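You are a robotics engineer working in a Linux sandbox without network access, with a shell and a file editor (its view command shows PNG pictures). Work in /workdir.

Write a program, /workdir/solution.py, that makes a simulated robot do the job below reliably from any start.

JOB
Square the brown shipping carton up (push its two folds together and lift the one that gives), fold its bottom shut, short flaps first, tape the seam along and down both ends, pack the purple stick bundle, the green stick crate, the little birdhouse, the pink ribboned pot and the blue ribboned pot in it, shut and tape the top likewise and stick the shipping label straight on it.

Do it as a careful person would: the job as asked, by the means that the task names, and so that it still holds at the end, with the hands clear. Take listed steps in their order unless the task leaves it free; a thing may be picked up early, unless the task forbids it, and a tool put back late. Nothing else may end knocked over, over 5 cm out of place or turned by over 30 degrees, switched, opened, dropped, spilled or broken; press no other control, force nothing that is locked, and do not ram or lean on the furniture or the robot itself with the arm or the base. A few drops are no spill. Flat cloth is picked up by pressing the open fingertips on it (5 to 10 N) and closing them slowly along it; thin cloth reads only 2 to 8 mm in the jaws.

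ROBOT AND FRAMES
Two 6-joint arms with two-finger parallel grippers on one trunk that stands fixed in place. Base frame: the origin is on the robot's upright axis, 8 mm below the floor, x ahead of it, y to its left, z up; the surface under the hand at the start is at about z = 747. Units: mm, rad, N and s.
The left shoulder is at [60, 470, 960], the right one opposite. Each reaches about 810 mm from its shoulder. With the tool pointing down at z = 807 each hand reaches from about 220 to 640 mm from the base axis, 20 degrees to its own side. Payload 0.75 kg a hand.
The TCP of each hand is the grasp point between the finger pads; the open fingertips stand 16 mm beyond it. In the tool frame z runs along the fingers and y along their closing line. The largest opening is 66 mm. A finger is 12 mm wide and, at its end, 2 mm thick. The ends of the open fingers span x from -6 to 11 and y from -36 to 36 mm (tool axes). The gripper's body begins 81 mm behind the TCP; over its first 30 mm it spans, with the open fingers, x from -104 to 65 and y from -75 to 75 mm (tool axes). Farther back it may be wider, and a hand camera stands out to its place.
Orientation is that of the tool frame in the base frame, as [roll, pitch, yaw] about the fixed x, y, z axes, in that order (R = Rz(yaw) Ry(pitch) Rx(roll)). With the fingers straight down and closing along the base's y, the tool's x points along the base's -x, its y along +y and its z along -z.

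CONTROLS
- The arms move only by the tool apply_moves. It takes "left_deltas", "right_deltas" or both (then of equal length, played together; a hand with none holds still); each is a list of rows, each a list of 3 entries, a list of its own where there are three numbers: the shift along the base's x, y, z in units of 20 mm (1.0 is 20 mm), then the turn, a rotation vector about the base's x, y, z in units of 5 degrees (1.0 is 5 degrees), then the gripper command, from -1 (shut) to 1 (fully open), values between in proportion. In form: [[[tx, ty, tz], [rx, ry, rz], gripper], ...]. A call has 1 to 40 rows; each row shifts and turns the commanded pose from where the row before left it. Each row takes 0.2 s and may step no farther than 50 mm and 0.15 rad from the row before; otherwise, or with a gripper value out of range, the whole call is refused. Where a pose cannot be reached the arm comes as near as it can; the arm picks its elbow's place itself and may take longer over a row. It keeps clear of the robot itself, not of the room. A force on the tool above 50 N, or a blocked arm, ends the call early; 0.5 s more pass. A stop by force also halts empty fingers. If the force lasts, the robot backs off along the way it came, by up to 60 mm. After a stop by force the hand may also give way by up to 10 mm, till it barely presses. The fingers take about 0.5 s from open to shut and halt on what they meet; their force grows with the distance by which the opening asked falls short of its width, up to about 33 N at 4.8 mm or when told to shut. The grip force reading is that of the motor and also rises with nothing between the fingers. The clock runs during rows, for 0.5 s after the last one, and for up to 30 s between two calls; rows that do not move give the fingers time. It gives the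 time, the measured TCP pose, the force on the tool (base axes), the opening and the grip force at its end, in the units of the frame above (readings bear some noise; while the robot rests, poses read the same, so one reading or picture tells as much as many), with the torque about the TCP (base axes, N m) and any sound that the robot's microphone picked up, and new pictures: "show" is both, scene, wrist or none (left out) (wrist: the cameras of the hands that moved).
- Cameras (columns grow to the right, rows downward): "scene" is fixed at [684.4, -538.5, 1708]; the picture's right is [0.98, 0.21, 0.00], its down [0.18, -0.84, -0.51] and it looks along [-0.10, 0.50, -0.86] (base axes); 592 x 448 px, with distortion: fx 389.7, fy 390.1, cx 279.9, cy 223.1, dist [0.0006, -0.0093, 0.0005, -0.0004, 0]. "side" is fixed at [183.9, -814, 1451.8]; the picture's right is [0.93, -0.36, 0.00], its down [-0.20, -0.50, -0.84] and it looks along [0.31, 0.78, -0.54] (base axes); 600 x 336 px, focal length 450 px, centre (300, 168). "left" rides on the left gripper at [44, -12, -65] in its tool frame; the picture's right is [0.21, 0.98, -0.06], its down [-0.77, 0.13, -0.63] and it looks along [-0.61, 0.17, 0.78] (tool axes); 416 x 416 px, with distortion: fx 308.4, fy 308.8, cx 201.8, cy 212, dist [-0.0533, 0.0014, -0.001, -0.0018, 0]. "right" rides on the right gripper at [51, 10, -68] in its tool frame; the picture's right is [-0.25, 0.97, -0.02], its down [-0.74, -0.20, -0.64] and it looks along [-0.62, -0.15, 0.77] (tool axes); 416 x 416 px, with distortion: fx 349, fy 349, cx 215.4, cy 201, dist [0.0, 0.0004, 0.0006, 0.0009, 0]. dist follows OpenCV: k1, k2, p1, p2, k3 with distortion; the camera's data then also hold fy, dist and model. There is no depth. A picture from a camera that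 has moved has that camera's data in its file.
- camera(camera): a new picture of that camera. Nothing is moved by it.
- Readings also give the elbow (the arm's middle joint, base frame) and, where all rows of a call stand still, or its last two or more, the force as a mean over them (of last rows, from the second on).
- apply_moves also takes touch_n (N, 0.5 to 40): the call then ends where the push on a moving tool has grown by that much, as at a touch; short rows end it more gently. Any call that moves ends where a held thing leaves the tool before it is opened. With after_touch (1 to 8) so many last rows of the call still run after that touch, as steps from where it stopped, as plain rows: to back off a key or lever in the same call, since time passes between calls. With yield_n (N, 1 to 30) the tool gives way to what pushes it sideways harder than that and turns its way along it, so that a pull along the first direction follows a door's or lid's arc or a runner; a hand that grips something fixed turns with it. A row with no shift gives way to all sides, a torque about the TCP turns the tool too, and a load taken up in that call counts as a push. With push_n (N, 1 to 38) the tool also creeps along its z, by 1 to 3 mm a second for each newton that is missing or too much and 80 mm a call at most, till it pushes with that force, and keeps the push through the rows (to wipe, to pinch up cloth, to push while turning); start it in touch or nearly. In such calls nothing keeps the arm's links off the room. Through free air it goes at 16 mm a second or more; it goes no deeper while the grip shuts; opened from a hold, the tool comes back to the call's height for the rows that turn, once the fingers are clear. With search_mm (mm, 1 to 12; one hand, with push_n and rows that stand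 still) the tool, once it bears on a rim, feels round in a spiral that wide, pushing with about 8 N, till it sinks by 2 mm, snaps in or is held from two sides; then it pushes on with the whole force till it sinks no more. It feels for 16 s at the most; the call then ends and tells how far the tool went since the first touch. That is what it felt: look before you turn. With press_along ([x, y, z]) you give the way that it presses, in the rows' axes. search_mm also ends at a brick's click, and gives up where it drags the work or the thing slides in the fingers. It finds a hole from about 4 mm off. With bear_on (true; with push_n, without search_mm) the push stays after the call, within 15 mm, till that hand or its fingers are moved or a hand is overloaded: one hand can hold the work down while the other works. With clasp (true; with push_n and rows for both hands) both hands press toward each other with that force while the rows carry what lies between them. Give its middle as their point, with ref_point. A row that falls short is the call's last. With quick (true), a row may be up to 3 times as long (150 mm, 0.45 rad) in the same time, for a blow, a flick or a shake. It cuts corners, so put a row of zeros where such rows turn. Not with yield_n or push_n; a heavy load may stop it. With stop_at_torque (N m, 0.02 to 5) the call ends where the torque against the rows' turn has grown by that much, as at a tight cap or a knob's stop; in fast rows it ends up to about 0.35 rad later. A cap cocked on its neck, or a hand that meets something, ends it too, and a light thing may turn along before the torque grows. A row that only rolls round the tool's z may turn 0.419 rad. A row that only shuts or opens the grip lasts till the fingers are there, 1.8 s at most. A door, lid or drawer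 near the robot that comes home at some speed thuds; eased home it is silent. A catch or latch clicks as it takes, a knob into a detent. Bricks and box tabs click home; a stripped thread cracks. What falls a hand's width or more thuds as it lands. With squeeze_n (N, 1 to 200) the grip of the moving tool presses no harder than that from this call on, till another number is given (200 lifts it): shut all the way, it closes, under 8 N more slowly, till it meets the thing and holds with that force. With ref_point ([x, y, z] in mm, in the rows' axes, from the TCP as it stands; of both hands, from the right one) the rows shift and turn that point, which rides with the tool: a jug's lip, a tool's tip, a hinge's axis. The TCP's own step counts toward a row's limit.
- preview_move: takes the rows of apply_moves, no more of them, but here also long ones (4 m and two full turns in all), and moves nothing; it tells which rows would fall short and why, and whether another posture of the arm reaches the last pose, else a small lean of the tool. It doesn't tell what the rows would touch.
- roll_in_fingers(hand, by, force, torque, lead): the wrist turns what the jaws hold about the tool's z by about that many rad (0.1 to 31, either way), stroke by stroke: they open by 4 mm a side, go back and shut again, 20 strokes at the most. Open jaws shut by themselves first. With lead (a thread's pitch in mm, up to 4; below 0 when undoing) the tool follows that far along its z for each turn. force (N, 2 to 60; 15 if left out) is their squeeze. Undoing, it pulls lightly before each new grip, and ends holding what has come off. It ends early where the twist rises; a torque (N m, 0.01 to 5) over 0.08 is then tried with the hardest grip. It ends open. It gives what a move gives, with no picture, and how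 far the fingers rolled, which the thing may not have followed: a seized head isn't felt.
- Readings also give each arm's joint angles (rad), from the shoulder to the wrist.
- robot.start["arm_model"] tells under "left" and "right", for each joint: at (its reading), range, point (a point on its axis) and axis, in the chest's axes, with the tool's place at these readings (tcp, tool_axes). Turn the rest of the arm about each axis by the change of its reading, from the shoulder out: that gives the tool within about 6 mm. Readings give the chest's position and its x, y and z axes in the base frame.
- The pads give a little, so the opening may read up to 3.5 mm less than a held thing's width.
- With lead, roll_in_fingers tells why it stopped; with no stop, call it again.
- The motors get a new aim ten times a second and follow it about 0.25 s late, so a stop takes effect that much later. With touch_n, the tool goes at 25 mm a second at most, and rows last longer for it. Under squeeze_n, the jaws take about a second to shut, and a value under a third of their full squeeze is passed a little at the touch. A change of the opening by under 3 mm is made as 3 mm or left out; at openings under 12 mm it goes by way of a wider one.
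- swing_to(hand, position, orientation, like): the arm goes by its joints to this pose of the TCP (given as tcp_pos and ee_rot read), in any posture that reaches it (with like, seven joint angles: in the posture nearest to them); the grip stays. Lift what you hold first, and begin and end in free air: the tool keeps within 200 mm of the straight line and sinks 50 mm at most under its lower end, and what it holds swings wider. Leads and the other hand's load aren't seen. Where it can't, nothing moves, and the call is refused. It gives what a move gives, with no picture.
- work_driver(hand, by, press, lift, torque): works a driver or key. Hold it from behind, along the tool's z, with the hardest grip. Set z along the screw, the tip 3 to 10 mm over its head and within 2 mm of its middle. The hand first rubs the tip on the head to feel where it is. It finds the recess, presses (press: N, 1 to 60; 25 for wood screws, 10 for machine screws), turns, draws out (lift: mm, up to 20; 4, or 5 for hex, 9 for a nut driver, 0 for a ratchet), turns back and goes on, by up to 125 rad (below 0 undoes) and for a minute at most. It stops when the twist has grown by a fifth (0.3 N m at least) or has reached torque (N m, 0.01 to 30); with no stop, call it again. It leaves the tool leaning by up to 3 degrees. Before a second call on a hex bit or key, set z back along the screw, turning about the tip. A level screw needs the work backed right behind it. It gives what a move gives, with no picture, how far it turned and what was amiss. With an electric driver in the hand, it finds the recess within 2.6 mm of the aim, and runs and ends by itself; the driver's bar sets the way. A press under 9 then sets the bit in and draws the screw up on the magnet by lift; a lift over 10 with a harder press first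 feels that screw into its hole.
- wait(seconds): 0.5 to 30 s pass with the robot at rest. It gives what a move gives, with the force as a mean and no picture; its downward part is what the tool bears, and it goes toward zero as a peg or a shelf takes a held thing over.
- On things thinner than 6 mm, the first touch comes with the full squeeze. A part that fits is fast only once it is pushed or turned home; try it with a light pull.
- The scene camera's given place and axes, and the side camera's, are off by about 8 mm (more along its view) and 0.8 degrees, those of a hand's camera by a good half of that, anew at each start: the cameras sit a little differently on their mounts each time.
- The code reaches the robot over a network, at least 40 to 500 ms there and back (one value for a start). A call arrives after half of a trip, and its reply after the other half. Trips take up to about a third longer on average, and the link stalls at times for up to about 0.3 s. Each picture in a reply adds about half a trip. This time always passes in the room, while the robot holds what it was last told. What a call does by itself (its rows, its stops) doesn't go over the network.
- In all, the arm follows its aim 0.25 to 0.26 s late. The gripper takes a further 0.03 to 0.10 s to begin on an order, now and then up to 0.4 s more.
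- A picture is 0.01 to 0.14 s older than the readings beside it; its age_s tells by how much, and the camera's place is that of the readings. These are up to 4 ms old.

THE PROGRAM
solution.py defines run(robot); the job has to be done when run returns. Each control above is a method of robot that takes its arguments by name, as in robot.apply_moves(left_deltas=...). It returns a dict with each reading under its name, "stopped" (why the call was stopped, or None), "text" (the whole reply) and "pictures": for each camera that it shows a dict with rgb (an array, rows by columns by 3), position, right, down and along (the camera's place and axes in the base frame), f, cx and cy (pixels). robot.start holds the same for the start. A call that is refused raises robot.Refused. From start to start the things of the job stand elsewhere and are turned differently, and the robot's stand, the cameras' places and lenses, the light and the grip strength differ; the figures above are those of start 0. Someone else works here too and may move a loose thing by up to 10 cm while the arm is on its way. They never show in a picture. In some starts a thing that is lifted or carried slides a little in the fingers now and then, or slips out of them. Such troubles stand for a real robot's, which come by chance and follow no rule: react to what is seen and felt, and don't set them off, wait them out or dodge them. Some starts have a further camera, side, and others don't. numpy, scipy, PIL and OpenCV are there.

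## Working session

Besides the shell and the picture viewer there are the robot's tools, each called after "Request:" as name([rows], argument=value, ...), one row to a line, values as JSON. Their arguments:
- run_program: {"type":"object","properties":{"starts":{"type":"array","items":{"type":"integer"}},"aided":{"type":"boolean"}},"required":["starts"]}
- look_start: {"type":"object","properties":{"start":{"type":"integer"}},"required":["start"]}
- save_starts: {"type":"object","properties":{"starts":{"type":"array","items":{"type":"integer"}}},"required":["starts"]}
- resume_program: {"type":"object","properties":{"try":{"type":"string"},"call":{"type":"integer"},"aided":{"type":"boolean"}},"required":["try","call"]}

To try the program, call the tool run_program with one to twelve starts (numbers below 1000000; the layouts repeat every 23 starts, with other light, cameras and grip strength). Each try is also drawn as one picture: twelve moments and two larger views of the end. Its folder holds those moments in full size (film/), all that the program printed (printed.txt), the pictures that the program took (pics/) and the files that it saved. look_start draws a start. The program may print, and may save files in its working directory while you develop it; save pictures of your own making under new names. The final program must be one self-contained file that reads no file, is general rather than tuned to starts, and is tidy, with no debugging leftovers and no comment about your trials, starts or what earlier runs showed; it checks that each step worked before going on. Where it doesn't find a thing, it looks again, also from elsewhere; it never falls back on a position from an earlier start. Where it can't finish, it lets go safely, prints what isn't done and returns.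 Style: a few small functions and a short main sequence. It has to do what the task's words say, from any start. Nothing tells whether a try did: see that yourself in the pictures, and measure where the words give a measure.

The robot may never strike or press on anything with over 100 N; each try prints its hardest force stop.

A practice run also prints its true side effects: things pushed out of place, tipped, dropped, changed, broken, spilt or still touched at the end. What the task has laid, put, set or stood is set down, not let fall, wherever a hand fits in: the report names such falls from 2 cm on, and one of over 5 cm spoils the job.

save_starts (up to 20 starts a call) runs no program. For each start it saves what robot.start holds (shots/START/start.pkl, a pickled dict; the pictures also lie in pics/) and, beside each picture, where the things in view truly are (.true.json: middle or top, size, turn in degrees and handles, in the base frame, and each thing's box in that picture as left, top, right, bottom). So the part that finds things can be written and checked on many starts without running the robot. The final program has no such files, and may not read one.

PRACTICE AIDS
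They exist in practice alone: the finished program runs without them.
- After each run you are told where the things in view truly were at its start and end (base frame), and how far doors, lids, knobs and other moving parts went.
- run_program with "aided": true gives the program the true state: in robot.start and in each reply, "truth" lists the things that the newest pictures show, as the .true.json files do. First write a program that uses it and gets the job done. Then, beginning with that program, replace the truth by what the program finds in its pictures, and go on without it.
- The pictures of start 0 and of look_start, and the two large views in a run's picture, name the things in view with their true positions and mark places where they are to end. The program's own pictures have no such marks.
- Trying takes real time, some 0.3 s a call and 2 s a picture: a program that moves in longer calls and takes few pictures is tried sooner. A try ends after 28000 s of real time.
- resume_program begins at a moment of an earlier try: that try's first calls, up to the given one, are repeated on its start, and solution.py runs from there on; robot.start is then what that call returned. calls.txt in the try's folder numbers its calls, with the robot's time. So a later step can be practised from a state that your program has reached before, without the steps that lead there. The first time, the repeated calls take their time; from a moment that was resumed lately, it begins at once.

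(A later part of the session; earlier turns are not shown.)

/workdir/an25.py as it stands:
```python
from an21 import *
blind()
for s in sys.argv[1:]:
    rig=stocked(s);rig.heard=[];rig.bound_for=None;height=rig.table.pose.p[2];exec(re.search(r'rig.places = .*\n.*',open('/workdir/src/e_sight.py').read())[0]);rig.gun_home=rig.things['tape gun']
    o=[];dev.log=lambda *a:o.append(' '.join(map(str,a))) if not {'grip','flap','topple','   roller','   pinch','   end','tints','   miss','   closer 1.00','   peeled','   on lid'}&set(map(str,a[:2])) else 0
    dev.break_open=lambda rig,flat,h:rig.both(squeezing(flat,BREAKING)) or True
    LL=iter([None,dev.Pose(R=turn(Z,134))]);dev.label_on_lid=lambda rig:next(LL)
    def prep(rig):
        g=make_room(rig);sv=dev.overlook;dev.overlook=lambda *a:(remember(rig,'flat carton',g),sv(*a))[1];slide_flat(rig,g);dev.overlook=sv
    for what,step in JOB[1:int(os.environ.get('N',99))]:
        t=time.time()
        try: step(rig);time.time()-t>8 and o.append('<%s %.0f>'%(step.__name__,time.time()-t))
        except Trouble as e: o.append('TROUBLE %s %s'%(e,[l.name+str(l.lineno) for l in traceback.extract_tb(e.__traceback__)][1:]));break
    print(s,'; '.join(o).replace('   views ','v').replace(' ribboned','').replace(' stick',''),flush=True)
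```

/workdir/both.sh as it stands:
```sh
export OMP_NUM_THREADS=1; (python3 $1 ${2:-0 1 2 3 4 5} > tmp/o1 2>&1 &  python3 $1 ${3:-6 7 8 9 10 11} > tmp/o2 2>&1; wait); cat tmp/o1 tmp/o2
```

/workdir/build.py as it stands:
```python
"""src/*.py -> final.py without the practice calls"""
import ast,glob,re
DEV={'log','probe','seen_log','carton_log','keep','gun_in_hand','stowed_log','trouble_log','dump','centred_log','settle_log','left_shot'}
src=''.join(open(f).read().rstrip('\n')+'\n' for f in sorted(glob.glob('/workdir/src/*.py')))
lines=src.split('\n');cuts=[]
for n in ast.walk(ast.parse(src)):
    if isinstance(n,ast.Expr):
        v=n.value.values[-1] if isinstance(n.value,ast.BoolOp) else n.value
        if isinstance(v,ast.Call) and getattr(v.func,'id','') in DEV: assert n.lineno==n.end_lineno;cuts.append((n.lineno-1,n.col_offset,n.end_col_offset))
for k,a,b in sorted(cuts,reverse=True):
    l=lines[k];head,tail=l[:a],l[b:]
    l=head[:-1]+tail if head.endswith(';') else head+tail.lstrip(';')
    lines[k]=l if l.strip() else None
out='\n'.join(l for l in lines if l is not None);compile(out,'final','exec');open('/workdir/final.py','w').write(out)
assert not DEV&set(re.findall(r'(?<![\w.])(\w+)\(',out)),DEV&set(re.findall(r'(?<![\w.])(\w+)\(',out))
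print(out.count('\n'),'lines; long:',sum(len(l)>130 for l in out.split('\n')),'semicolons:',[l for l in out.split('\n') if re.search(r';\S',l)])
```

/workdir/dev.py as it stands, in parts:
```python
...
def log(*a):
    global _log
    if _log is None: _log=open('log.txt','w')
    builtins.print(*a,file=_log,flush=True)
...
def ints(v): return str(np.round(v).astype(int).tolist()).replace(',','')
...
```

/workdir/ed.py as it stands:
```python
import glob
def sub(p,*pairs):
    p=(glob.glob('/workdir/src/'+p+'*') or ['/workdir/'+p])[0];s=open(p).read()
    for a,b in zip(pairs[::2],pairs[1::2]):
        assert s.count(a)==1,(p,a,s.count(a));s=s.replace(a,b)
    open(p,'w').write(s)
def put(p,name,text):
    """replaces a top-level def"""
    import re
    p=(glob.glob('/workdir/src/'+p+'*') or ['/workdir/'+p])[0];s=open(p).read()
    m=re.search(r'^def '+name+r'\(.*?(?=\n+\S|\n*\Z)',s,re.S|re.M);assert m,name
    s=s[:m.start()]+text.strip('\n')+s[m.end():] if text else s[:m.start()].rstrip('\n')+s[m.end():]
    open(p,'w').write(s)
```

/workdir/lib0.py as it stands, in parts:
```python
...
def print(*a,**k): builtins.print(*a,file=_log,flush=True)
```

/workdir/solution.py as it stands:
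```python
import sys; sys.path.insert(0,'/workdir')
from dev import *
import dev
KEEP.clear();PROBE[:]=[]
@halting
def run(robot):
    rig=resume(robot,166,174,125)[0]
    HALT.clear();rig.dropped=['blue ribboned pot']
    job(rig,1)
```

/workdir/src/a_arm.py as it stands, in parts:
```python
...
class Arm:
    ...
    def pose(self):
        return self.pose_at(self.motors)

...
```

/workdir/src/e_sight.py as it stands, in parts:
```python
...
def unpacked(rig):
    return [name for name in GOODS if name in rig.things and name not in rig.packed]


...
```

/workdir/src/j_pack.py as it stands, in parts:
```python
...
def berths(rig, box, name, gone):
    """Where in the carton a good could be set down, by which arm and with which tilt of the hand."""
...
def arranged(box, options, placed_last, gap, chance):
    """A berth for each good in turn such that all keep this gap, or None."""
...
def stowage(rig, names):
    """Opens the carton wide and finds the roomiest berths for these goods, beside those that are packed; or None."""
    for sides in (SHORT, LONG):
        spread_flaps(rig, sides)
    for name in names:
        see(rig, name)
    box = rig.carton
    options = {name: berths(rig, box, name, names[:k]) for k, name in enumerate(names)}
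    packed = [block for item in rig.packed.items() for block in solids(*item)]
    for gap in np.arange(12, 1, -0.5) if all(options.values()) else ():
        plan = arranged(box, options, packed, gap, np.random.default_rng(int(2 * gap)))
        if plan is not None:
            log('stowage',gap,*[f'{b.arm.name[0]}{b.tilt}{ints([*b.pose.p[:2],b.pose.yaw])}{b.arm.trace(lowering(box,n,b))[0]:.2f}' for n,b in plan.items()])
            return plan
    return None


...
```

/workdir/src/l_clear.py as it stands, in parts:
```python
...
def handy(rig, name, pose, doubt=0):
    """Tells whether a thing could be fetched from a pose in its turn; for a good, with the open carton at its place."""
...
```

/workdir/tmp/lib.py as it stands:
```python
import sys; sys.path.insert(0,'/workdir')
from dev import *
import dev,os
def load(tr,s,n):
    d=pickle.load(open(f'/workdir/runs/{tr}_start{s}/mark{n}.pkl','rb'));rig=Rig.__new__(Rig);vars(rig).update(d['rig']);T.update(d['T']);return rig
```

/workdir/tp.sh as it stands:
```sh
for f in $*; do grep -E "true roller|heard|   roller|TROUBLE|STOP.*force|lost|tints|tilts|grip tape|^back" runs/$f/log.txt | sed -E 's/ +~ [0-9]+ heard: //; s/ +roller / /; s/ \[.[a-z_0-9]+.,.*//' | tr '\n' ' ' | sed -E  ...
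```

Request:
resume_program(try="166_start125", call=174, aided=true)

```text
start 125: the program ran to its end; ended at 3086 s after 1179 calls; force stops 0; side effects: none; picture: runs/168_start125/film.png
truly, at the start (base frame, mm): brown shipping carton middle [439.0, 58.0, 747.0], turned -91.0 degrees; purple stick bundle middle [347.0, 356.0, 757.0], turned 67.0 degrees; brown shipping carton inside top [395.0, 59.0, 833.0], turned -91.0 degrees; green stick crate middle [499.0, 278.0, 761.0], turned -31.0 degrees; little birdhouse middle [406.0, 254.0, 776.0], turned 35.0 degrees; pink ribboned pot middle [663.0, 344.0, 775.0], turned 87.0 degrees; blue ribboned pot middle [325.0, 216.0, 775.0], turned -178.0 degrees; shipping label middle [692.0, -323.0, 820.0], turned -94.0 degrees; brown shipping carton back bottom flap middle [342.0, -110.0, 756.0], turned to 0.0 degrees (shut 90.0, open 0.0); brown shipping carton back wall middle [436.0, -111.0, 756.0], turned to 178.0 degrees (shut 90.0, open 0.0); brown shipping carton front bottom flap middle [345.0, 60.0, 747.0], turned to 0.0 degrees (shut 90.0, open 0.0); brown shipping carton left bottom flap middle [350.0, 95.0, 753.0], turned to 0.0 degrees (shut 90.0, open 0.0); brown shipping carton back top flap middle [530.0, -113.0, 756.0], turned to 0.0 degrees (shut 90.0, open 0.0); brown shipping carton left wall middle [440.0, 94.0, 753.0], turned to 2.0 degrees (shut 90.0, open 0.0); brown shipping carton front top flap middle [533.0, 57.0, 747.0], turned to 0.0 degrees (shut 90.0, open 0.0); brown shipping carton left top flap middle [530.0, 92.0, 753.0], turned to 0.0 degrees (shut 90.0, open 0.0)
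truly, at the end (base frame, mm): brown shipping carton middle [449.0, 18.0, 797.0], turned -44.0 degrees; purple stick bundle middle [409.0, -111.0, 764.0], turned 106.0 degrees; brown shipping carton inside top [389.0, -45.0, 753.0], turned -44.0 degrees; green stick crate middle [321.0, -8.0, 768.0], turned 164.0 degrees; little birdhouse middle [468.0, -84.0, 783.0], turned 150.0 degrees; pink ribboned pot middle [344.0, -74.0, 781.0], turned -47.0 degrees; blue ribboned pot middle [408.0, -20.0, 773.0], turned 105.0 degrees; shipping label middle [358.0, -68.0, 850.0], turned 47.0 degrees; red tape gun middle [468.0, -326.0, 774.0], turned -21.0 degrees; teal satin reel middle [442.0, -565.0, 753.0], turned -66.0 degrees; brown shipping carton back top flap middle [359.0, -78.0, 848.0], turned to 90.1 degrees (shut 90.0, open 0.0); brown shipping carton back wall middle [329.0, -109.0, 797.0], turned to 90.6 degrees (shut 90.0, open 0.0); brown shipping carton right top flap middle [445.0, -100.0, 844.0], turned to 89.9 degrees (shut 90.0, open 0.0); orange satin reel middle [504.0, -621.0, 753.0], turned -86.0 degrees
truly, parts that move: brown shipping carton back bottom flap turns from 90 (shut) to 0 (open) degrees: 0 at the start, -3.9 to 90.3 on the way, 90 at the end; brown shipping carton back wall turns from 90 (shut) to 0 (open) degrees: 178 at the start, 90.4 to 178 on the way, 90.6 at the end; brown shipping carton front bottom flap turns from 90 (shut) to 0 (open) degrees: 0 at the start, 0 to 90.3 on the way, 90 at the end; brown shipping carton left bottom flap turns from 90 (shut) to 0 (open) degrees: 0 at the start, 0 to 96.5 on the way, 89.7 at the end; brown shipping carton back top flap turns from 90 (shut) to 0 (open) degrees: 0 at the start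, -80.1 to 90.3 on the way, 90.1 at the end; brown shipping carton left wall turns from 90 (shut) to 0 (open) degrees: 2 at the start, 2 to 89.6 on the way, 89.4 at the end; brown shipping carton front top flap turns from 90 (shut) to 0 (open) degrees: 0 at the start, -83.3 to 90.3 on the way, 90.1 at the end; brown shipping carton left top flap turns from 90 (shut) to 0 (open) degrees: 0 at the start, -75.5 to 95.5 on the way, 89.9 at the end
```

```bash
cd /workdir; grep "fallen\|blue\|TROUBLE\|mark\|stowed\|stowage\|HALT" runs/168_start125/log.txt | cut -c1-170; sh tp.sh 168_start125 | cut -c1-330
```

```text
177 saw+ blue ribboned pot [256 196 750] -1 0.29 err [3 10]
180 saw+ blue ribboned pot [320 214 750] -1 0.00 err [67 27]
183 saw+ blue ribboned pot [257 195 750] -1 0.22 err [4 9]
187 saw+ fallen blue ribboned pot [256 186 750] 7 0.80 err [4 0]
== mark 187 1 making room 15s clock 448
== mark 326 2 squaring the carton 190s clock 732
== mark 352 3 standing it up 47s clock 800
== mark 509 4 shutting and taping its bottom 333s clock 1152
== mark 562 5 turning it over 110s clock 1290
640 saw+ fallen blue ribboned pot [256 187 750] 8 0.78 err [3 1]
666 saw+ fallen blue ribboned pot [256 187 750] 9 0.76 err [3 1]
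TROUBLE the goods find no room in the carton ['pack99', 'expect24']
== mark 667 trouble
718 saw+ fallen blue ribboned pot [256 186 750] 6 0.79 err [3 0]
740 saw+ fallen blue ribboned pot [256 187 750] 8 0.78 err [4 1]
TROUBLE the goods find no room in the carton ['pack99', 'expect24']
== mark 741 trouble
784 saw+ fallen blue ribboned pot [257 187 750] 9 0.77 err [4 1]
805 saw+ fallen blue ribboned pot [256 187 750] 9 0.78 err [3 1]
TROUBLE the goods find no room in the carton ['pack99', 'expect24']
== mark 806 trouble
855 saw+ fallen blue ribboned pot [257 187 750] 8 0.78 err [4 1]
stowage 2.5 l-52[-36 -60 -120]0.22 l-15[-12 72 120]0.19 l-42[24 -84 -75]0.18 l-42[-48 12 180]0.11 l-15[36 0 -30]0.17
   stowed True [0 0 12] tilt 0
   stowed True [-7 -1 16] tilt 0
   stowed True [0 1 31] tilt 0
   stowed True [-1 -2 29] tilt 4
1056 saw fallen blue ribboned pot [256 187 750] 11 0.71 err [4 0]
1070 grip fallen blue ribboned pot left 50.4
   stowed True [-6 0 21] tilt 90
== mark 1098 6 packing it 770s clock 2456
== mark 1281 7 shutting and taping its top 474s clock 2895
== mark 1350 8 sticking the label on 159s clock 3080
== mark 1353 9 putting the gun back 3s clock 3086

 21.6 true [14 -182 35] tilts -42 -42 -42 -42 68 78 78 r [1 -128 -35] 1.4 1 r [2 -127 -8] 1.4 1 r r rrrr [-2 -38 15] 0.4 1 rr [1 27 14] 0.4 1 rr rr [-1 155 7] 0.0 1 r [2 135 -12] 0.7 1 r [0 130 -36] 1.8 1 snap back [17 -46] 0 tints [21 21 20 21 21 21 13] TROUBLE the goods find no room in the carton TROUBLE the goods find no room
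 21.6 true [15 -184 33] tilts -42 -42 -42 -42 68 73 62 r [2 -128 -33] 1.4 1 r [1 -129 -7] 1.4 1 r r rrrr [-2 -40 13] 0.0 1 rr [-3 18 12] 0.0 1 rr rr [-2 156 6] 0.0 1 r [2 132 -12] 1.1 1 [3 121 -32] 1.8 1 [3 119 -23] 2.2 1.25 [3 117 -20] 2.5 1.5 snap back [0 0] 0 tints [20 21 18 18 16 15 18] 
```

```bash
cd /workdir; cat tmp/o1 tmp/o2 > tmp/o_prev; cat > tmp/sum.py <<'E'
import sys,re
for f in sys.argv[1:]:
    print(' '.join(f"{l.split()[0]}:{l.count('aside')}/{(re.findall('stowage ([-0-9.]+)',l) or ['-'])[0]}{'!' if 'TROUBLE' in l else ''}" for l in open(f) if re.match(r'\d+ ',l)))
E
python3 tmp/sum.py tmp/o_prev; grep -h "stowage" runs/1[456]*/log.txt | awk '{printf "%s ",$2}'; echo; grep aside runs/168_start125/log.txt; cat > tmp/q9.py <<'E'
from lib import *
from collections import Counter
rig=load(168,125,667);names=unpacked(rig);box=rig.carton;print(ints(box.pose.p),box.pose.yaw,box.upper)
t=time.time()
options = {name: berths(rig, box, name, names[:k]) for k, name in enumerate(names)};print(time.time()-t)
for n,o in options.items(): print(n,ints(rig.things[n].p),round(rig.things[n].yaw),handy(rig,n,rig.things[n]),{k:(v,round(max(b.room for b in o if (b.arm.name[0],b.tilt)==k))) for k,v in Counter((b.arm.name[0],b.tilt) for b in o).items()})
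for gap in (4,3,2,1.5):
  t=time.time();print(gap,[arranged(box,options,[],gap,np.random.default_rng(k)) is not None for k in range(5)],time.time()-t)
E
python3 tmp/q9.py
```

```text
0:0/6.0 1:1/5.0 2:1/6.5 3:2/4.5 4:3/6.0 5:2/6.5 6:5/5.0 7:1/5.5 8:3/5.0 9:3/5.5 10:0/4.5 11:1/5.5 12:2/3.5 13:0/6.5 14:1/6.5 15:1/5.0 16:2/6.5 17:2/4.5 18:0/6.0 19:1/6.0 20:1/6.0 21:2/6.0 22:2/6.5
4.5 6.0 7.5 7.5 7.5 6.0 6.0 7.5 5.5 8.0 6.0 8.0 7.5 6.5 5.5 7.5 5.5 6.5 6.0 7.0 the the 2.0 6.5 5.5 7.5 7.0 the the the 6.0 5.5 6.0 5.5 3.0 4.0 6.0 6.0 6.5 8.5 5.5 4.0 5.0 5.5 6.0 5.5 5.5 7.0 5.5 2.5 
[370 -38 802] 43.816598858939464 [-41.9 -37.4 -41.2 -39.8]
13.776639461517334
purple stick bundle [342 353 750] 67 True {('l', 0): (147, 13), ('l', 15): (22, 9), ('l', -15): (125, 13), ('l', 30): (5, 4), ('l', -30): (73, 9), ('l', 42): (3, 3), ('l', -42): (17, 9), ('l', -52): (6, 8)}
green stick crate [496 276 750] -30 True {('l', 0): (169, 14), ('l', 15): (32, 10), ('l', -15): (181, 9)}
little birdhouse [401 253 750] 34 True {('l', 0): (301, 20), ('l', 15): (119, 14), ('l', -15): (316, 21), ('l', 30): (26, 10), ('l', -30): (164, 17), ('l', 42): (21, 9), ('l', -42): (145, 12), ('l', 52): (12, 9), ('l', -52): (35, 9)}
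pink ribboned pot [659 342 750] -1 True {('l', 15): (167, 15), ('l', -15): (402, 23), ('l', 30): (57, 12), ('l', -30): (221, 21), ('l', 42): (21, 9), ('l', -42): (175, 13), ('l', 52): (12, 9), ('l', -52): (27, 9)}
fallen blue ribboned pot [256 187 750] 9 True {('l', 15): (51, 10), ('l', -15): (255, 7)}
4 [False, False, False, False, False] 0.6041712760925293
3 [False, False, False, False, False] 1.0755901336669922
2 [False, False, False, False, False] 1.7631621360778809
1.5 [False, False, False, False, False] 1.7985763549804688
```

```bash
cd /workdir; python3 - <<'E'
from ed import *
sub('j_','''    for gap in np.arange(12, 1, -0.5) if all(options.values()) else ():
        plan = arranged(box, options, packed, gap, np.random.default_rng(int(2 * gap)))''','''    chance = np.random.default_rng(0)
    for gap in np.geomspace(11, 1.5, 400) if all(options.values()) else ():
        plan = arranged(box, options, packed, gap, chance)''',"log('stowage',gap,","log('stowage','%.1f'%gap,")
E
cat > tmp/q9.py <<'E'
from lib import *
for n in (667,741,806):
  rig=load(168,125,n);names=unpacked(rig);dev.see=lambda *a:0;dev.log=print;t=time.time();stowage(rig,names);print(time.time()-t)
E
python3 tmp/q9.py; sed -i 's/rig=stocked(s);rig.heard=\[\]/rig=stocked(s);rig.heard=[];rig.dropped=[]/' an25.py; python3 build.py; sh both.sh an25.py "0 1 2 3 4 5 6 7 8 9 10 11" "12 13 14 15 16 17 18 19 20 21 22" >/dev/null; python3 tmp/sum.py tmp/o1 tmp/o2; grep -ho "TROUBLE.*\|.*Error.*" tmp/o1 tmp/o2
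```

```text
stowage 3.3 l-42[36 -60 -60]0.16 l-15[-36 12 -150]0.23 l-30[-24 -84 -105]0.09 l-42[-48 72 150]0.07 l-15[36 60 30]0.20
31.107624769210815
stowage 2.2 l-15[-24 12 -165]0.19 l-15[-12 72 105]0.04 l42[-36 -84 60]0.16 l15[48 60 -165]0.28 l-15[24 -36 -75]0.11
45.58298945426941
stowage 2.5 l-42[-36 -60 -120]0.22 l-15[-24 60 135]0.17 l-42[36 -72 -60]0.15 l-30[-48 12 -150]0.30 l-15[36 0 -30]0.17
40.230494022369385
2103 lines; long: 0 semicolons: []
0:0/7.2 1:1/7.3 2:1/8.0 3:2/6.4 4:3/7.8 5:2/6.8 6:5/5.4 7:1/7.2 8:3/7.2 9:3/7.2 10:0/6.1 11:1/7.3
12:2/6.5 13:0/7.2 14:1/7.9 15:1/7.5 16:2/7.9 17:2/7.1 18:0/6.1 19:1/6.8 20:1/7.6 21:2/8.0 22:2/6.5
```

```bash
cd /workdir; python3 build.py && cp final.py solution.py; rm -rf /tmp/src_169; cp -r src /tmp/src_169; python3 -m pyflakes solution.py 2>&1 | head; python3 -c "import solution"
```

```text
2103 lines; long: 0 semicolons: []
python3.13: No module named pyflakes
```

Request:
run_program(starts=[136,137,138,139,140,141,142,143,144,145,146,147])

```text
start 136: the program ran to its end; ended at 2241 s after 1062 calls; force stops 0; side effects: none; picture: runs/169_start136/film.png
truly, at the start (base frame, mm): brown shipping carton middle [481.0, -27.0, 742.0], turned -94.0 degrees; purple stick bundle middle [361.0, 184.0, 752.0], turned 114.0 degrees; brown shipping carton inside top [437.0, -24.0, 829.0], turned -94.0 degrees; green stick crate middle [460.0, 145.0, 756.0], turned -65.0 degrees; little birdhouse middle [517.0, 251.0, 771.0], turned -66.0 degrees; pink ribboned pot middle [659.0, 250.0, 771.0], turned -178.0 degrees; blue ribboned pot middle [637.0, 122.0, 771.0], turned -100.0 degrees; shipping label middle [648.0, -456.0, 815.0], turned -94.0 degrees; brown shipping carton back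 bottom flap middle [374.0, -189.0, 752.0], turned to 0.0 degrees (shut 90.0, open 0.0); brown shipping carton front bottom flap middle [387.0, -20.0, 742.0], turned to 0.0 degrees (shut 90.0, open 0.0); brown shipping carton left bottom flap middle [394.0, 15.0, 749.0], turned to 0.0 degrees (shut 90.0, open 0.0); brown shipping carton back wall middle [468.0, -196.0, 752.0], turned to 178.0 degrees (shut 90.0, open 0.0); brown shipping carton left wall middle [484.0, 8.0, 749.0], turned to 2.0 degrees (shut 90.0, open 0.0); brown shipping carton back top flap middle [561.0, -204.0, 752.0], turned to 0.0 degrees (shut 90.0, open 0.0); brown shipping carton front top flap middle [575.0, -34.0, 742.0], turned to 0.0 degrees (shut 90.0, open 0.0); brown shipping carton left top flap middle [573.0, 1.0, 749.0], turned to 0.0 degrees (shut 90.0, open 0.0)
truly, at the end (base frame, mm): brown shipping carton middle [452.0, 23.0, 793.0], turned -42.0 degrees; purple stick bundle middle [406.0, -101.0, 759.0], turned 108.0 degrees; brown shipping carton inside top [394.0, -42.0, 748.0], turned -42.0 degrees; green stick crate middle [370.0, 8.0, 763.0], turned -117.0 degrees; little birdhouse middle [318.0, -49.0, 778.0], turned -133.0 degrees; pink ribboned pot middle [456.0, -98.0, 778.0], turned 138.0 degrees; blue ribboned pot middle [426.0, -21.0, 774.0], turned -41.0 degrees; shipping label middle [358.0, -61.0, 845.0], turned 48.0 degrees; red tape gun middle [431.0, -415.0, 769.0], turned 54.0 degrees; teal satin reel middle [421.0, -641.0, 748.0], turned -94.0 degrees; brown shipping carton back top flap middle [366.0, -76.0, 843.0], turned to 90.2 degrees (shut 90.0, open 0.0); brown shipping carton back wall middle [337.0, -108.0, 793.0], turned to 90.8 degrees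 (shut 90.0, open 0.0)
truly, parts that move: brown shipping carton back bottom flap turns from 90 (shut) to 0 (open) degrees: 0 at the start, -4.5 to 90.3 on the way, 90 at the end; brown shipping carton front bottom flap turns from 90 (shut) to 0 (open) degrees: 0 at the start, 0 to 90.3 on the way, 90 at the end; brown shipping carton left bottom flap turns from 90 (shut) to 0 (open) degrees: 0 at the start, 0 to 97.3 on the way, 89.7 at the end; brown shipping carton back wall turns from 90 (shut) to 0 (open) degrees: 178 at the start, 90.6 to 178 on the way, 90.8 at the end; brown shipping carton left wall turns from 90 (shut) to 0 (open) degrees: 2 at the start, 2 to 89.4 on the way, 89.2 at the end; brown shipping carton back top flap turns from 90 (shut) to 0 (open) degrees: 0 at the start, -82.3 to 90.3 on the way, 90.2 at the end; brown shipping carton front top flap turns from 90 (shut) to 0 (open) degrees: 0 at the start, -82.7 to 90.3 on the way, 90.1 at the end; brown shipping carton left top flap turns from 90 (shut) to 0 (open) degrees: 0 at the start, -76.7 to 95.7 on the way, 89.9 at the end
The carton is packed, taped and labelled.

start 137: the program ran to its end; ended at 2326 s after 1114 calls; force stops 0; side effects: none; picture: runs/169_start137/film.png
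truly, at the start (base frame, mm): brown shipping carton middle [420.0, 40.0, 742.0], turned -86.0 degrees; purple stick bundle middle [542.0, 223.0, 752.0], turned 154.0 degrees; brown shipping carton inside top [376.0, 37.0, 828.0], turned -86.0 degrees; green stick crate middle [334.0, 312.0, 756.0], turned -3.0 degrees; little birdhouse middle [543.0, 334.0, 771.0], turned 179.0 degrees; pink ribboned pot middle [436.0, 221.0, 770.0], turned 112.0 degrees; blue ribboned pot middle [658.0, 209.0, 770.0], turned 115.0 degrees; shipping label middle [662.0, -297.0, 815.0], turned -119.0 degrees; brown shipping carton back bottom flap middle [340.0, -136.0, 752.0], turned to 0.0 degrees (shut 90.0, open 0.0); brown shipping carton back wall middle [434.0, -129.0, 752.0], turned to 178.0 degrees (shut 90.0, open 0.0); brown shipping carton front bottom flap middle [327.0, 33.0, 742.0], turned to 0.0 degrees (shut 90.0, open 0.0); brown shipping carton left bottom flap middle [328.0, 68.0, 749.0], turned to 0.0 degrees (shut 90.0, open 0.0); brown shipping carton left wall middle [418.0, 75.0, 749.0], turned to 2.0 degrees (shut 90.0, open 0.0); brown shipping carton back top flap middle [527.0, -122.0, 752.0], turned to 0.0 degrees (shut 90.0, open 0.0); brown shipping carton front top flap middle [514.0, 48.0, 742.0], turned to 0.0 degrees (shut 90.0, open 0.0); brown shipping carton left top flap middle [507.0, 82.0, 749.0], turned to 0.0 degrees (shut 90.0, open 0.0)
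truly, at the end (base frame, mm): brown shipping carton middle [443.0, 18.0, 792.0], turned -42.0 degrees; purple stick bundle middle [376.0, -52.0, 757.0], turned 76.0 degrees; brown shipping carton inside top [385.0, -46.0, 748.0], turned -42.0 degrees; green stick crate middle [434.0, -61.0, 763.0], turned -15.0 degrees; little birdhouse middle [332.0, 21.0, 778.0], turned 139.0 degrees; pink ribboned pot middle [319.0, -44.0, 778.0], turned -20.0 degrees; blue ribboned pot middle [411.0, -120.0, 778.0], turned 26.0 degrees; shipping label middle [357.0, -73.0, 845.0], turned 49.0 degrees; red tape gun middle [411.0, -320.0, 769.0], turned 6.0 degrees; teal satin reel middle [357.0, -585.0, 748.0], turned -91.0 degrees; orange satin reel middle [416.0, -646.0, 748.0], turned -92.0 degrees; brown shipping carton back top flap middle [358.0, -81.0, 843.0], turned to 90.1 degrees (shut 90.0, open 0.0); brown shipping carton back wall middle [329.0, -113.0, 792.0], turned to 91.4 degrees (shut 90.0, open 0.0)
truly, parts that move: brown shipping carton back bottom flap turns from 90 (shut) to 0 (open) degrees: 0 at the start, -3.8 to 90.3 on the way, 90 at the end; brown shipping carton back wall turns from 90 (shut) to 0 (open) degrees: 178 at the start, 91.2 to 178 on the way, 91.4 at the end; brown shipping carton front bottom flap turns from 90 (shut) to 0 (open) degrees: 0 at the start, -1.4 to 90.3 on the way, 90 at the end; brown shipping carton left bottom flap turns from 90 (shut) to 0 (open) degrees: 0 at the start, 0 to 95.2 on the way, 89.7 at the end; brown shipping carton left wall turns from 90 (shut) to 0 (open) degrees: 2 at the start, 2 to 88.8 on the way, 88.6 at the end; brown shipping carton back top flap turns from 90 (shut) to 0 (open) degrees: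 0 at the start, -81.9 to 90.3 on the way, 90.1 at the end; brown shipping carton front top flap turns from 90 (shut) to 0 (open) degrees: 0 at the start, -82.1 to 90.3 on the way, 90.1 at the end; brown shipping carton left top flap turns from 90 (shut) to 0 (open) degrees: 0 at the start, -77.3 to 95.9 on the way, 89.9 at the end
The carton is packed, taped and labelled.

start 138: the program ran to its end; ended at 2589 s after 1088 calls; force stops 0; side effects: none; picture: runs/169_start138/film.png
truly, at the start (base frame, mm): brown shipping carton middle [474.0, 54.0, 749.0], turned -103.0 degrees; purple stick bundle middle [516.0, 292.0, 759.0], turned -144.0 degrees; brown shipping carton inside top [430.0, 64.0, 836.0], turned -103.0 degrees; green stick crate middle [339.0, 274.0, 763.0], turned 88.0 degrees; little birdhouse middle [656.0, 253.0, 778.0], turned 127.0 degrees; pink ribboned pot middle [431.0, 318.0, 778.0], turned -156.0 degrees; blue ribboned pot middle [726.0, 272.0, 778.0], turned 133.0 degrees; shipping label middle [655.0, -393.0, 823.0], turned -79.0 degrees; brown shipping carton back bottom flap middle [344.0, -91.0, 759.0], turned to 0.0 degrees (shut 90.0, open 0.0); brown shipping carton right bottom flap middle [340.0, -126.0, 752.0], turned to -0.0 degrees (shut 90.0, open 0.0); brown shipping carton back wall middle [435.0, -112.0, 759.0], turned to 178.0 degrees (shut 90.0, open 0.0); brown shipping carton right wall middle [427.0, -146.0, 752.0], turned to 2.0 degrees (shut 90.0, open 0.0); brown shipping carton front bottom flap middle [382.0, 75.0, 749.0], turned to 0.0 degrees (shut 90.0, open 0.0); brown shipping carton left bottom flap middle [394.0, 108.0, 756.0], turned to 0.0 degrees (shut 90.0, open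 0.0); brown shipping carton left wall middle [482.0, 88.0, 756.0], turned to 2.0 degrees (shut 90.0, open 0.0); brown shipping carton back top flap middle [527.0, -133.0, 759.0], turned to 0.0 degrees (shut 90.0, open 0.0)
truly, at the end (base frame, mm): brown shipping carton middle [445.0, 11.0, 800.0], turned -43.0 degrees; purple stick bundle middle [346.0, -21.0, 767.0], turned 137.0 degrees; brown shipping carton inside top [386.0, -52.0, 755.0], turned -43.0 degrees; green stick crate middle [438.0, -66.0, 771.0], turned -11.0 degrees; little birdhouse middle [311.0, -59.0, 786.0], turned 47.0 degrees; pink ribboned pot middle [393.0, 0.0, 785.0], turned -108.0 degrees; blue ribboned pot middle [416.0, -126.0, 785.0], turned 62.0 degrees; shipping label middle [354.0, -81.0, 852.0], turned 47.0 degrees; red tape gun middle [430.0, -356.0, 776.0], turned 54.0 degrees; teal satin reel middle [421.0, -589.0, 755.0], turned -92.0 degrees; brown shipping carton back top flap middle [357.0, -85.0, 850.0], turned to 90.2 degrees (shut 90.0, open 0.0); orange satin reel middle [423.0, -667.0, 755.0], turned -92.0 degrees; brown shipping carton back wall middle [327.0, -117.0, 800.0], turned to 90.7 degrees (shut 90.0, open 0.0); brown shipping carton right wall middle [475.0, -137.0, 800.0], turned to 89.3 degrees (shut 90.0, open 0.0)
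truly, parts that move: brown shipping carton back bottom flap turns from 90 (shut) to 0 (open) degrees: 0 at the start, -4.2 to 90.3 on the way, 90 at the end; brown shipping carton right bottom flap turns from 90 (shut) to 0 (open) degrees: -0 at the start, -0 to 104.6 on the way, 89.7 at the end; brown shipping carton back wall turns from 90 (shut) to 0 (open) degrees: 178 at the start, 90.3 to 178 on the way, 90.7 at the end; brown shipping carton right wall turns from 90 (shut) to 0 (open) degrees: 2 at the start, 2 to 89.7 on the way, 89.3 at the end; brown shipping carton front bottom flap turns from 90 (shut) to 0 (open) degrees: 0 at the start, 0 to 90.3 on the way, 90 at the end; brown shipping carton left bottom flap turns from 90 (shut) to 0 (open) degrees: 0 at the start, 0 to 98.6 on the way, 89.7 at the end; brown shipping carton left wall turns from 90 (shut) to 0 (open) degrees: 2 at the start, 2 to 89.7 on the way, 89.3 at the end; brown shipping carton back top flap turns from 90 (shut) to 0 (open) degrees: 0 at the start, -82 to 90.3 on the way, 90.2 at the end
The carton is packed, taped and labelled.

start 139: the program ran to its end; ended at 2266 s after 1046 calls; force stops 0; side effects: none; picture: runs/169_start139/film.png
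truly, at the start (base frame, mm): brown shipping carton middle [472.0, 12.0, 752.0], turned -94.0 degrees; purple stick bundle middle [374.0, 332.0, 762.0], turned -7.0 degrees; brown shipping carton inside top [428.0, 15.0, 838.0], turned -94.0 degrees; green stick crate middle [583.0, 216.0, 766.0], turned -88.0 degrees; little birdhouse middle [483.0, 339.0, 781.0], turned -154.0 degrees; pink ribboned pot middle [639.0, 305.0, 780.0], turned -94.0 degrees; blue ribboned pot middle [352.0, 229.0, 780.0], turned 84.0 degrees; shipping label middle [643.0, -416.0, 825.0], turned -94.0 degrees; brown shipping carton back bottom flap middle [367.0, -151.0, 761.0], turned to 0.0 degrees (shut 90.0, open 0.0); brown shipping carton left bottom flap middle [385.0, 53.0, 759.0], turned to 0.0 degrees (shut 90.0, open 0.0); brown shipping carton front bottom flap middle [378.0, 18.0, 752.0], turned to 0.0 degrees (shut 90.0, open 0.0); brown shipping carton right bottom flap middle [368.0, -186.0, 755.0], turned to -0.0 degrees (shut 90.0, open 0.0); brown shipping carton left wall middle [474.0, 47.0, 759.0], turned to 2.0 degrees (shut 90.0, open 0.0); brown shipping carton back wall middle [460.0, -158.0, 761.0], turned to 178.0 degrees (shut 90.0, open 0.0); brown shipping carton right wall middle [458.0, -193.0, 755.0], turned to 2.0 degrees (shut 90.0, open 0.0); brown shipping carton left top flap middle [564.0, 41.0, 759.0], turned to 0.0 degrees (shut 90.0, open 0.0)
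truly, at the end (base frame, mm): brown shipping carton middle [451.0, 13.0, 802.0], turned -41.0 degrees; purple stick bundle middle [356.0, -23.0, 769.0], turned -42.0 degrees; brown shipping carton inside top [393.0, -52.0, 758.0], turned -41.0 degrees; green stick crate middle [451.0, -63.0, 773.0], turned -11.0 degrees; little birdhouse middle [392.0, 15.0, 788.0], turned 49.0 degrees; pink ribboned pot middle [326.0, -57.0, 787.0], turned 134.0 degrees; blue ribboned pot middle [423.0, -122.0, 788.0], turned -9.0 degrees; shipping label middle [362.0, -91.0, 855.0], turned 50.0 degrees; red tape gun middle [408.0, -380.0, 779.0], turned 38.0 degrees; teal satin reel middle [417.0, -603.0, 758.0], turned -94.0 degrees; brown shipping carton back top flap middle [367.0, -87.0, 853.0], turned to 90.2 degrees (shut 90.0, open 0.0); brown shipping carton back wall middle [338.0, -119.0, 802.0], turned to 91.3 degrees (shut 90.0, open 0.0); orange satin reel middle [417.0, -681.0, 758.0], turned -94.0 degrees; brown shipping carton right top flap middle [453.0, -106.0, 849.0], turned to 89.9 degrees (shut 90.0, open 0.0); brown shipping carton right wall middle [486.0, -134.0, 802.0], turned to 88.7 degrees (shut 90.0, open 0.0)
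truly, parts that move: brown shipping carton back bottom flap turns from 90 (shut) to 0 (open) degrees: 0 at the start, -4.3 to 90.3 on the way, 90 at the end; brown shipping carton left bottom flap turns from 90 (shut) to 0 (open) degrees: 0 at the start, -0.3 to 98.3 on the way, 89.7 at the end; brown shipping carton front bottom flap turns from 90 (shut) to 0 (open) degrees: 0 at the start, -0.3 to 90.3 on the way, 90 at the end; brown shipping carton right bottom flap turns from 90 (shut) to 0 (open) degrees: -0 at the start, -0 to 101.4 on the way, 89.7 at the end; brown shipping carton left wall turns from 90 (shut) to 0 (open) degrees: 2 at the start, 2 to 88.7 on the way, 88.7 at the end; brown shipping carton back wall turns from 90 (shut) to 0 (open) degrees: 178 at the start, 91.3 to 178 on the way, 91.3 at the end; brown shipping carton right wall turns from 90 (shut) to 0 (open) degrees: 2 at the start, 2 to 88.7 on the way, 88.7 at the end; brown shipping carton left top flap turns from 90 (shut) to 0 (open) degrees: 0 at the start, -78.7 to 97.8 on the way, 89.9 at the end
The carton is packed, taped and labelled.

start 140: the program ran to its end; ended at 2517 s after 1086 calls; force stops 0; side effects: none; picture: runs/169_start140/film.png
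truly, at the start (base frame, mm): brown shipping carton middle [280.0, 204.0, 735.0], turned -79.0 degrees; purple stick bundle middle [250.0, 453.0, 745.0], turned 4.0 degrees; brown shipping carton inside top [237.0, 195.0, 821.0], turned -79.0 degrees; green stick crate middle [447.0, 301.0, 749.0], turned 70.0 degrees; little birdhouse middle [378.0, 403.0, 764.0], turned 108.0 degrees; pink ribboned pot middle [431.0, 450.0, 763.0], turned 63.0 degrees; blue ribboned pot middle [526.0, 440.0, 763.0], turned -73.0 degrees; shipping label middle [713.0, -205.0, 808.0], turned -102.0 degrees; brown shipping carton back wall middle [314.0, 37.0, 744.0], turned to 178.0 degrees (shut 90.0, open 0.0); brown shipping carton back top flap middle [406.0, 55.0, 744.0], turned to 0.0 degrees (shut 90.0, open 0.0); brown shipping carton back bottom flap middle [222.0, 19.0, 744.0], turned to 0.0 degrees (shut 90.0, open 0.0); brown shipping carton right bottom flap middle [232.0, -15.0, 738.0], turned to -0.0 degrees (shut 90.0, open 0.0); red tape gun middle [437.0, -189.0, 762.0], turned 89.0 degrees; brown shipping carton front top flap middle [372.0, 222.0, 735.0], turned to 0.0 degrees (shut 90.0, open 0.0); brown shipping carton left wall middle [274.0, 238.0, 742.0], turned to 2.0 degrees (shut 90.0, open 0.0); brown shipping carton front bottom flap middle [188.0, 185.0, 735.0], turned to 0.0 degrees (shut 90.0, open 0.0)
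truly, at the end (base frame, mm): brown shipping carton middle [450.0, 122.0, 785.0], turned -45.0 degrees; purple stick bundle middle [370.0, 82.0, 752.0], turned -47.0 degrees; brown shipping carton inside top [389.0, 61.0, 741.0], turned -45.0 degrees; green stick crate middle [452.0, 33.0, 756.0], turned 163.0 degrees; little birdhouse middle [324.0, 66.0, 771.0], turned 133.0 degrees; pink ribboned pot middle [409.0, 114.0, 769.0], turned -90.0 degrees; blue ribboned pot middle [411.0, -17.0, 771.0], turned -164.0 degrees; shipping label middle [354.0, 45.0, 838.0], turned 45.0 degrees; teal satin reel middle [416.0, -452.0, 741.0], turned -86.0 degrees; orange satin reel middle [427.0, -529.0, 741.0], turned -86.0 degrees; brown shipping carton left top flap middle [334.0, 116.0, 832.0], turned to 89.8 degrees (shut 90.0, open 0.0); brown shipping carton left wall middle [303.0, 146.0, 785.0], turned to 89.2 degrees (shut 90.0, open 0.0); ribbon post middle [430.0, -634.0, 787.0], turned -86.0 degrees; brown shipping carton front top flap middle [420.0, 92.0, 836.0], turned to 90.1 degrees (shut 90.0, open 0.0); red tape gun middle [435.0, -190.0, 762.0], turned 88.0 degrees
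truly, parts that move: brown shipping carton back wall turns from 90 (shut) to 0 (open) degrees: 178 at the start, 90.7 to 178 on the way, 90.8 at the end; brown shipping carton back top flap turns from 90 (shut) to 0 (open) degrees: 0 at the start, -79.5 to 90.3 on the way, 90.1 at the end; brown shipping carton back bottom flap turns from 90 (shut) to 0 (open) degrees: 0 at the start, -3.6 to 90.3 on the way, 90 at the end; brown shipping carton right bottom flap turns from 90 (shut) to 0 (open) degrees: -0 at the start, -0 to 95.1 on the way, 89.7 at the end; brown shipping carton front top flap turns from 90 (shut) to 0 (open) degrees: 0 at the start, -79.5 to 90.3 on the way, 90.1 at the end; brown shipping carton left wall turns from 90 (shut) to 0 (open) degrees: 2 at the start, 2 to 89.3 on the way, 89.2 at the end; brown shipping carton front bottom flap turns from 90 (shut) to 0 (open) degrees: 0 at the start, 0 to 90.3 on the way, 90 at the end; brown shipping carton left top flap turns from 90 (shut) to 0 (open) degrees: 0 at the start, -74.9 to 92.6 on the way, 89.8 at the end
The carton is packed, taped and labelled.

start 141: the program ran to its end; ended at 2704 s after 1231 calls; force stops 0; side effects: none; picture: runs/169_start141/film.png
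truly, at the start (base frame, mm): brown shipping carton middle [426.0, 45.0, 751.0], turned -79.0 degrees; purple stick bundle middle [480.0, 260.0, 762.0], turned 16.0 degrees; brown shipping carton inside top [382.0, 36.0, 838.0], turned -79.0 degrees; green stick crate middle [330.0, 310.0, 766.0], turned 40.0 degrees; little birdhouse middle [627.0, 61.0, 781.0], turned -77.0 degrees; pink ribboned pot middle [587.0, 408.0, 780.0], turned 41.0 degrees; blue ribboned pot middle [626.0, 169.0, 780.0], turned 161.0 degrees; shipping label middle [665.0, -301.0, 825.0], turned -83.0 degrees; brown shipping carton back bottom flap middle [368.0, -140.0, 761.0], turned to 0.0 degrees (shut 90.0, open 0.0); brown shipping carton front bottom flap middle [334.0, 26.0, 751.0], turned to 0.0 degrees (shut 90.0, open 0.0); brown shipping carton back wall middle [460.0, -122.0, 761.0], turned to 178.0 degrees (shut 90.0, open 0.0); brown shipping carton right bottom flap middle [378.0, -174.0, 754.0], turned to -0.0 degrees (shut 90.0, open 0.0); brown shipping carton left bottom flap middle [331.0, 61.0, 758.0], turned to 0.0 degrees (shut 90.0, open 0.0); brown shipping carton left wall middle [419.0, 79.0, 758.0], turned to 2.0 degrees (shut 90.0, open 0.0); brown shipping carton left top flap middle [507.0, 97.0, 758.0], turned to 0.0 degrees (shut 90.0, open 0.0); brown shipping carton back top flap middle [552.0, -103.0, 761.0], turned to 0.0 degrees (shut 90.0, open 0.0)
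truly, at the end (base frame, mm): brown shipping carton middle [455.0, 16.0, 802.0], turned -42.0 degrees; purple stick bundle middle [361.0, -21.0, 769.0], turned -72.0 degrees; brown shipping carton inside top [397.0, -49.0, 758.0], turned -42.0 degrees; little birdhouse middle [428.0, -113.0, 788.0], turned -163.0 degrees; pink ribboned pot middle [409.0, 7.0, 787.0], turned -131.0 degrees; blue ribboned pot middle [315.0, -49.0, 787.0], turned 12.0 degrees; shipping label middle [366.0, -68.0, 855.0], turned 47.0 degrees; teal satin reel middle [423.0, -540.0, 758.0], turned -39.0 degrees; red tape gun middle [457.0, -307.0, 779.0], turned -14.0 degrees; brown shipping carton back top flap middle [371.0, -84.0, 853.0], turned to 90.2 degrees (shut 90.0, open 0.0); brown shipping carton back wall middle [342.0, -116.0, 802.0], turned to 91.3 degrees (shut 90.0, open 0.0); orange satin reel middle [439.0, -660.0, 758.0], turned -119.0 degrees
truly, parts that move: brown shipping carton back bottom flap turns from 90 (shut) to 0 (open) degrees: 0 at the start, -3.6 to 90.3 on the way, 90 at the end; brown shipping carton front bottom flap turns from 90 (shut) to 0 (open) degrees: 0 at the start, 0 to 90.3 on the way, 90 at the end; brown shipping carton back wall turns from 90 (shut) to 0 (open) degrees: 178 at the start, 91.2 to 178 on the way, 91.3 at the end; brown shipping carton right bottom flap turns from 90 (shut) to 0 (open) degrees: -0 at the start, -0 to 93.4 on the way, 89.7 at the end; brown shipping carton left bottom flap turns from 90 (shut) to 0 (open) degrees: 0 at the start, 0 to 95 on the way, 89.7 at the end; brown shipping carton left wall turns from 90 (shut) to 0 (open) degrees: 2 at the start, 2 to 88.8 on the way, 88.7 at the end; brown shipping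 carton left top flap turns from 90 (shut) to 0 (open) degrees: 0 at the start, -77.6 to 95.9 on the way, 89.9 at the end; brown shipping carton back top flap turns from 90 (shut) to 0 (open) degrees: 0 at the start, -79.9 to 90.3 on the way, 90.2 at the end
The carton is packed, taped and labelled.

start 142: the program ran to its end; ended at 2742 s after 1165 calls; force stops 0; side effects: none; picture: runs/169_start142/film.png
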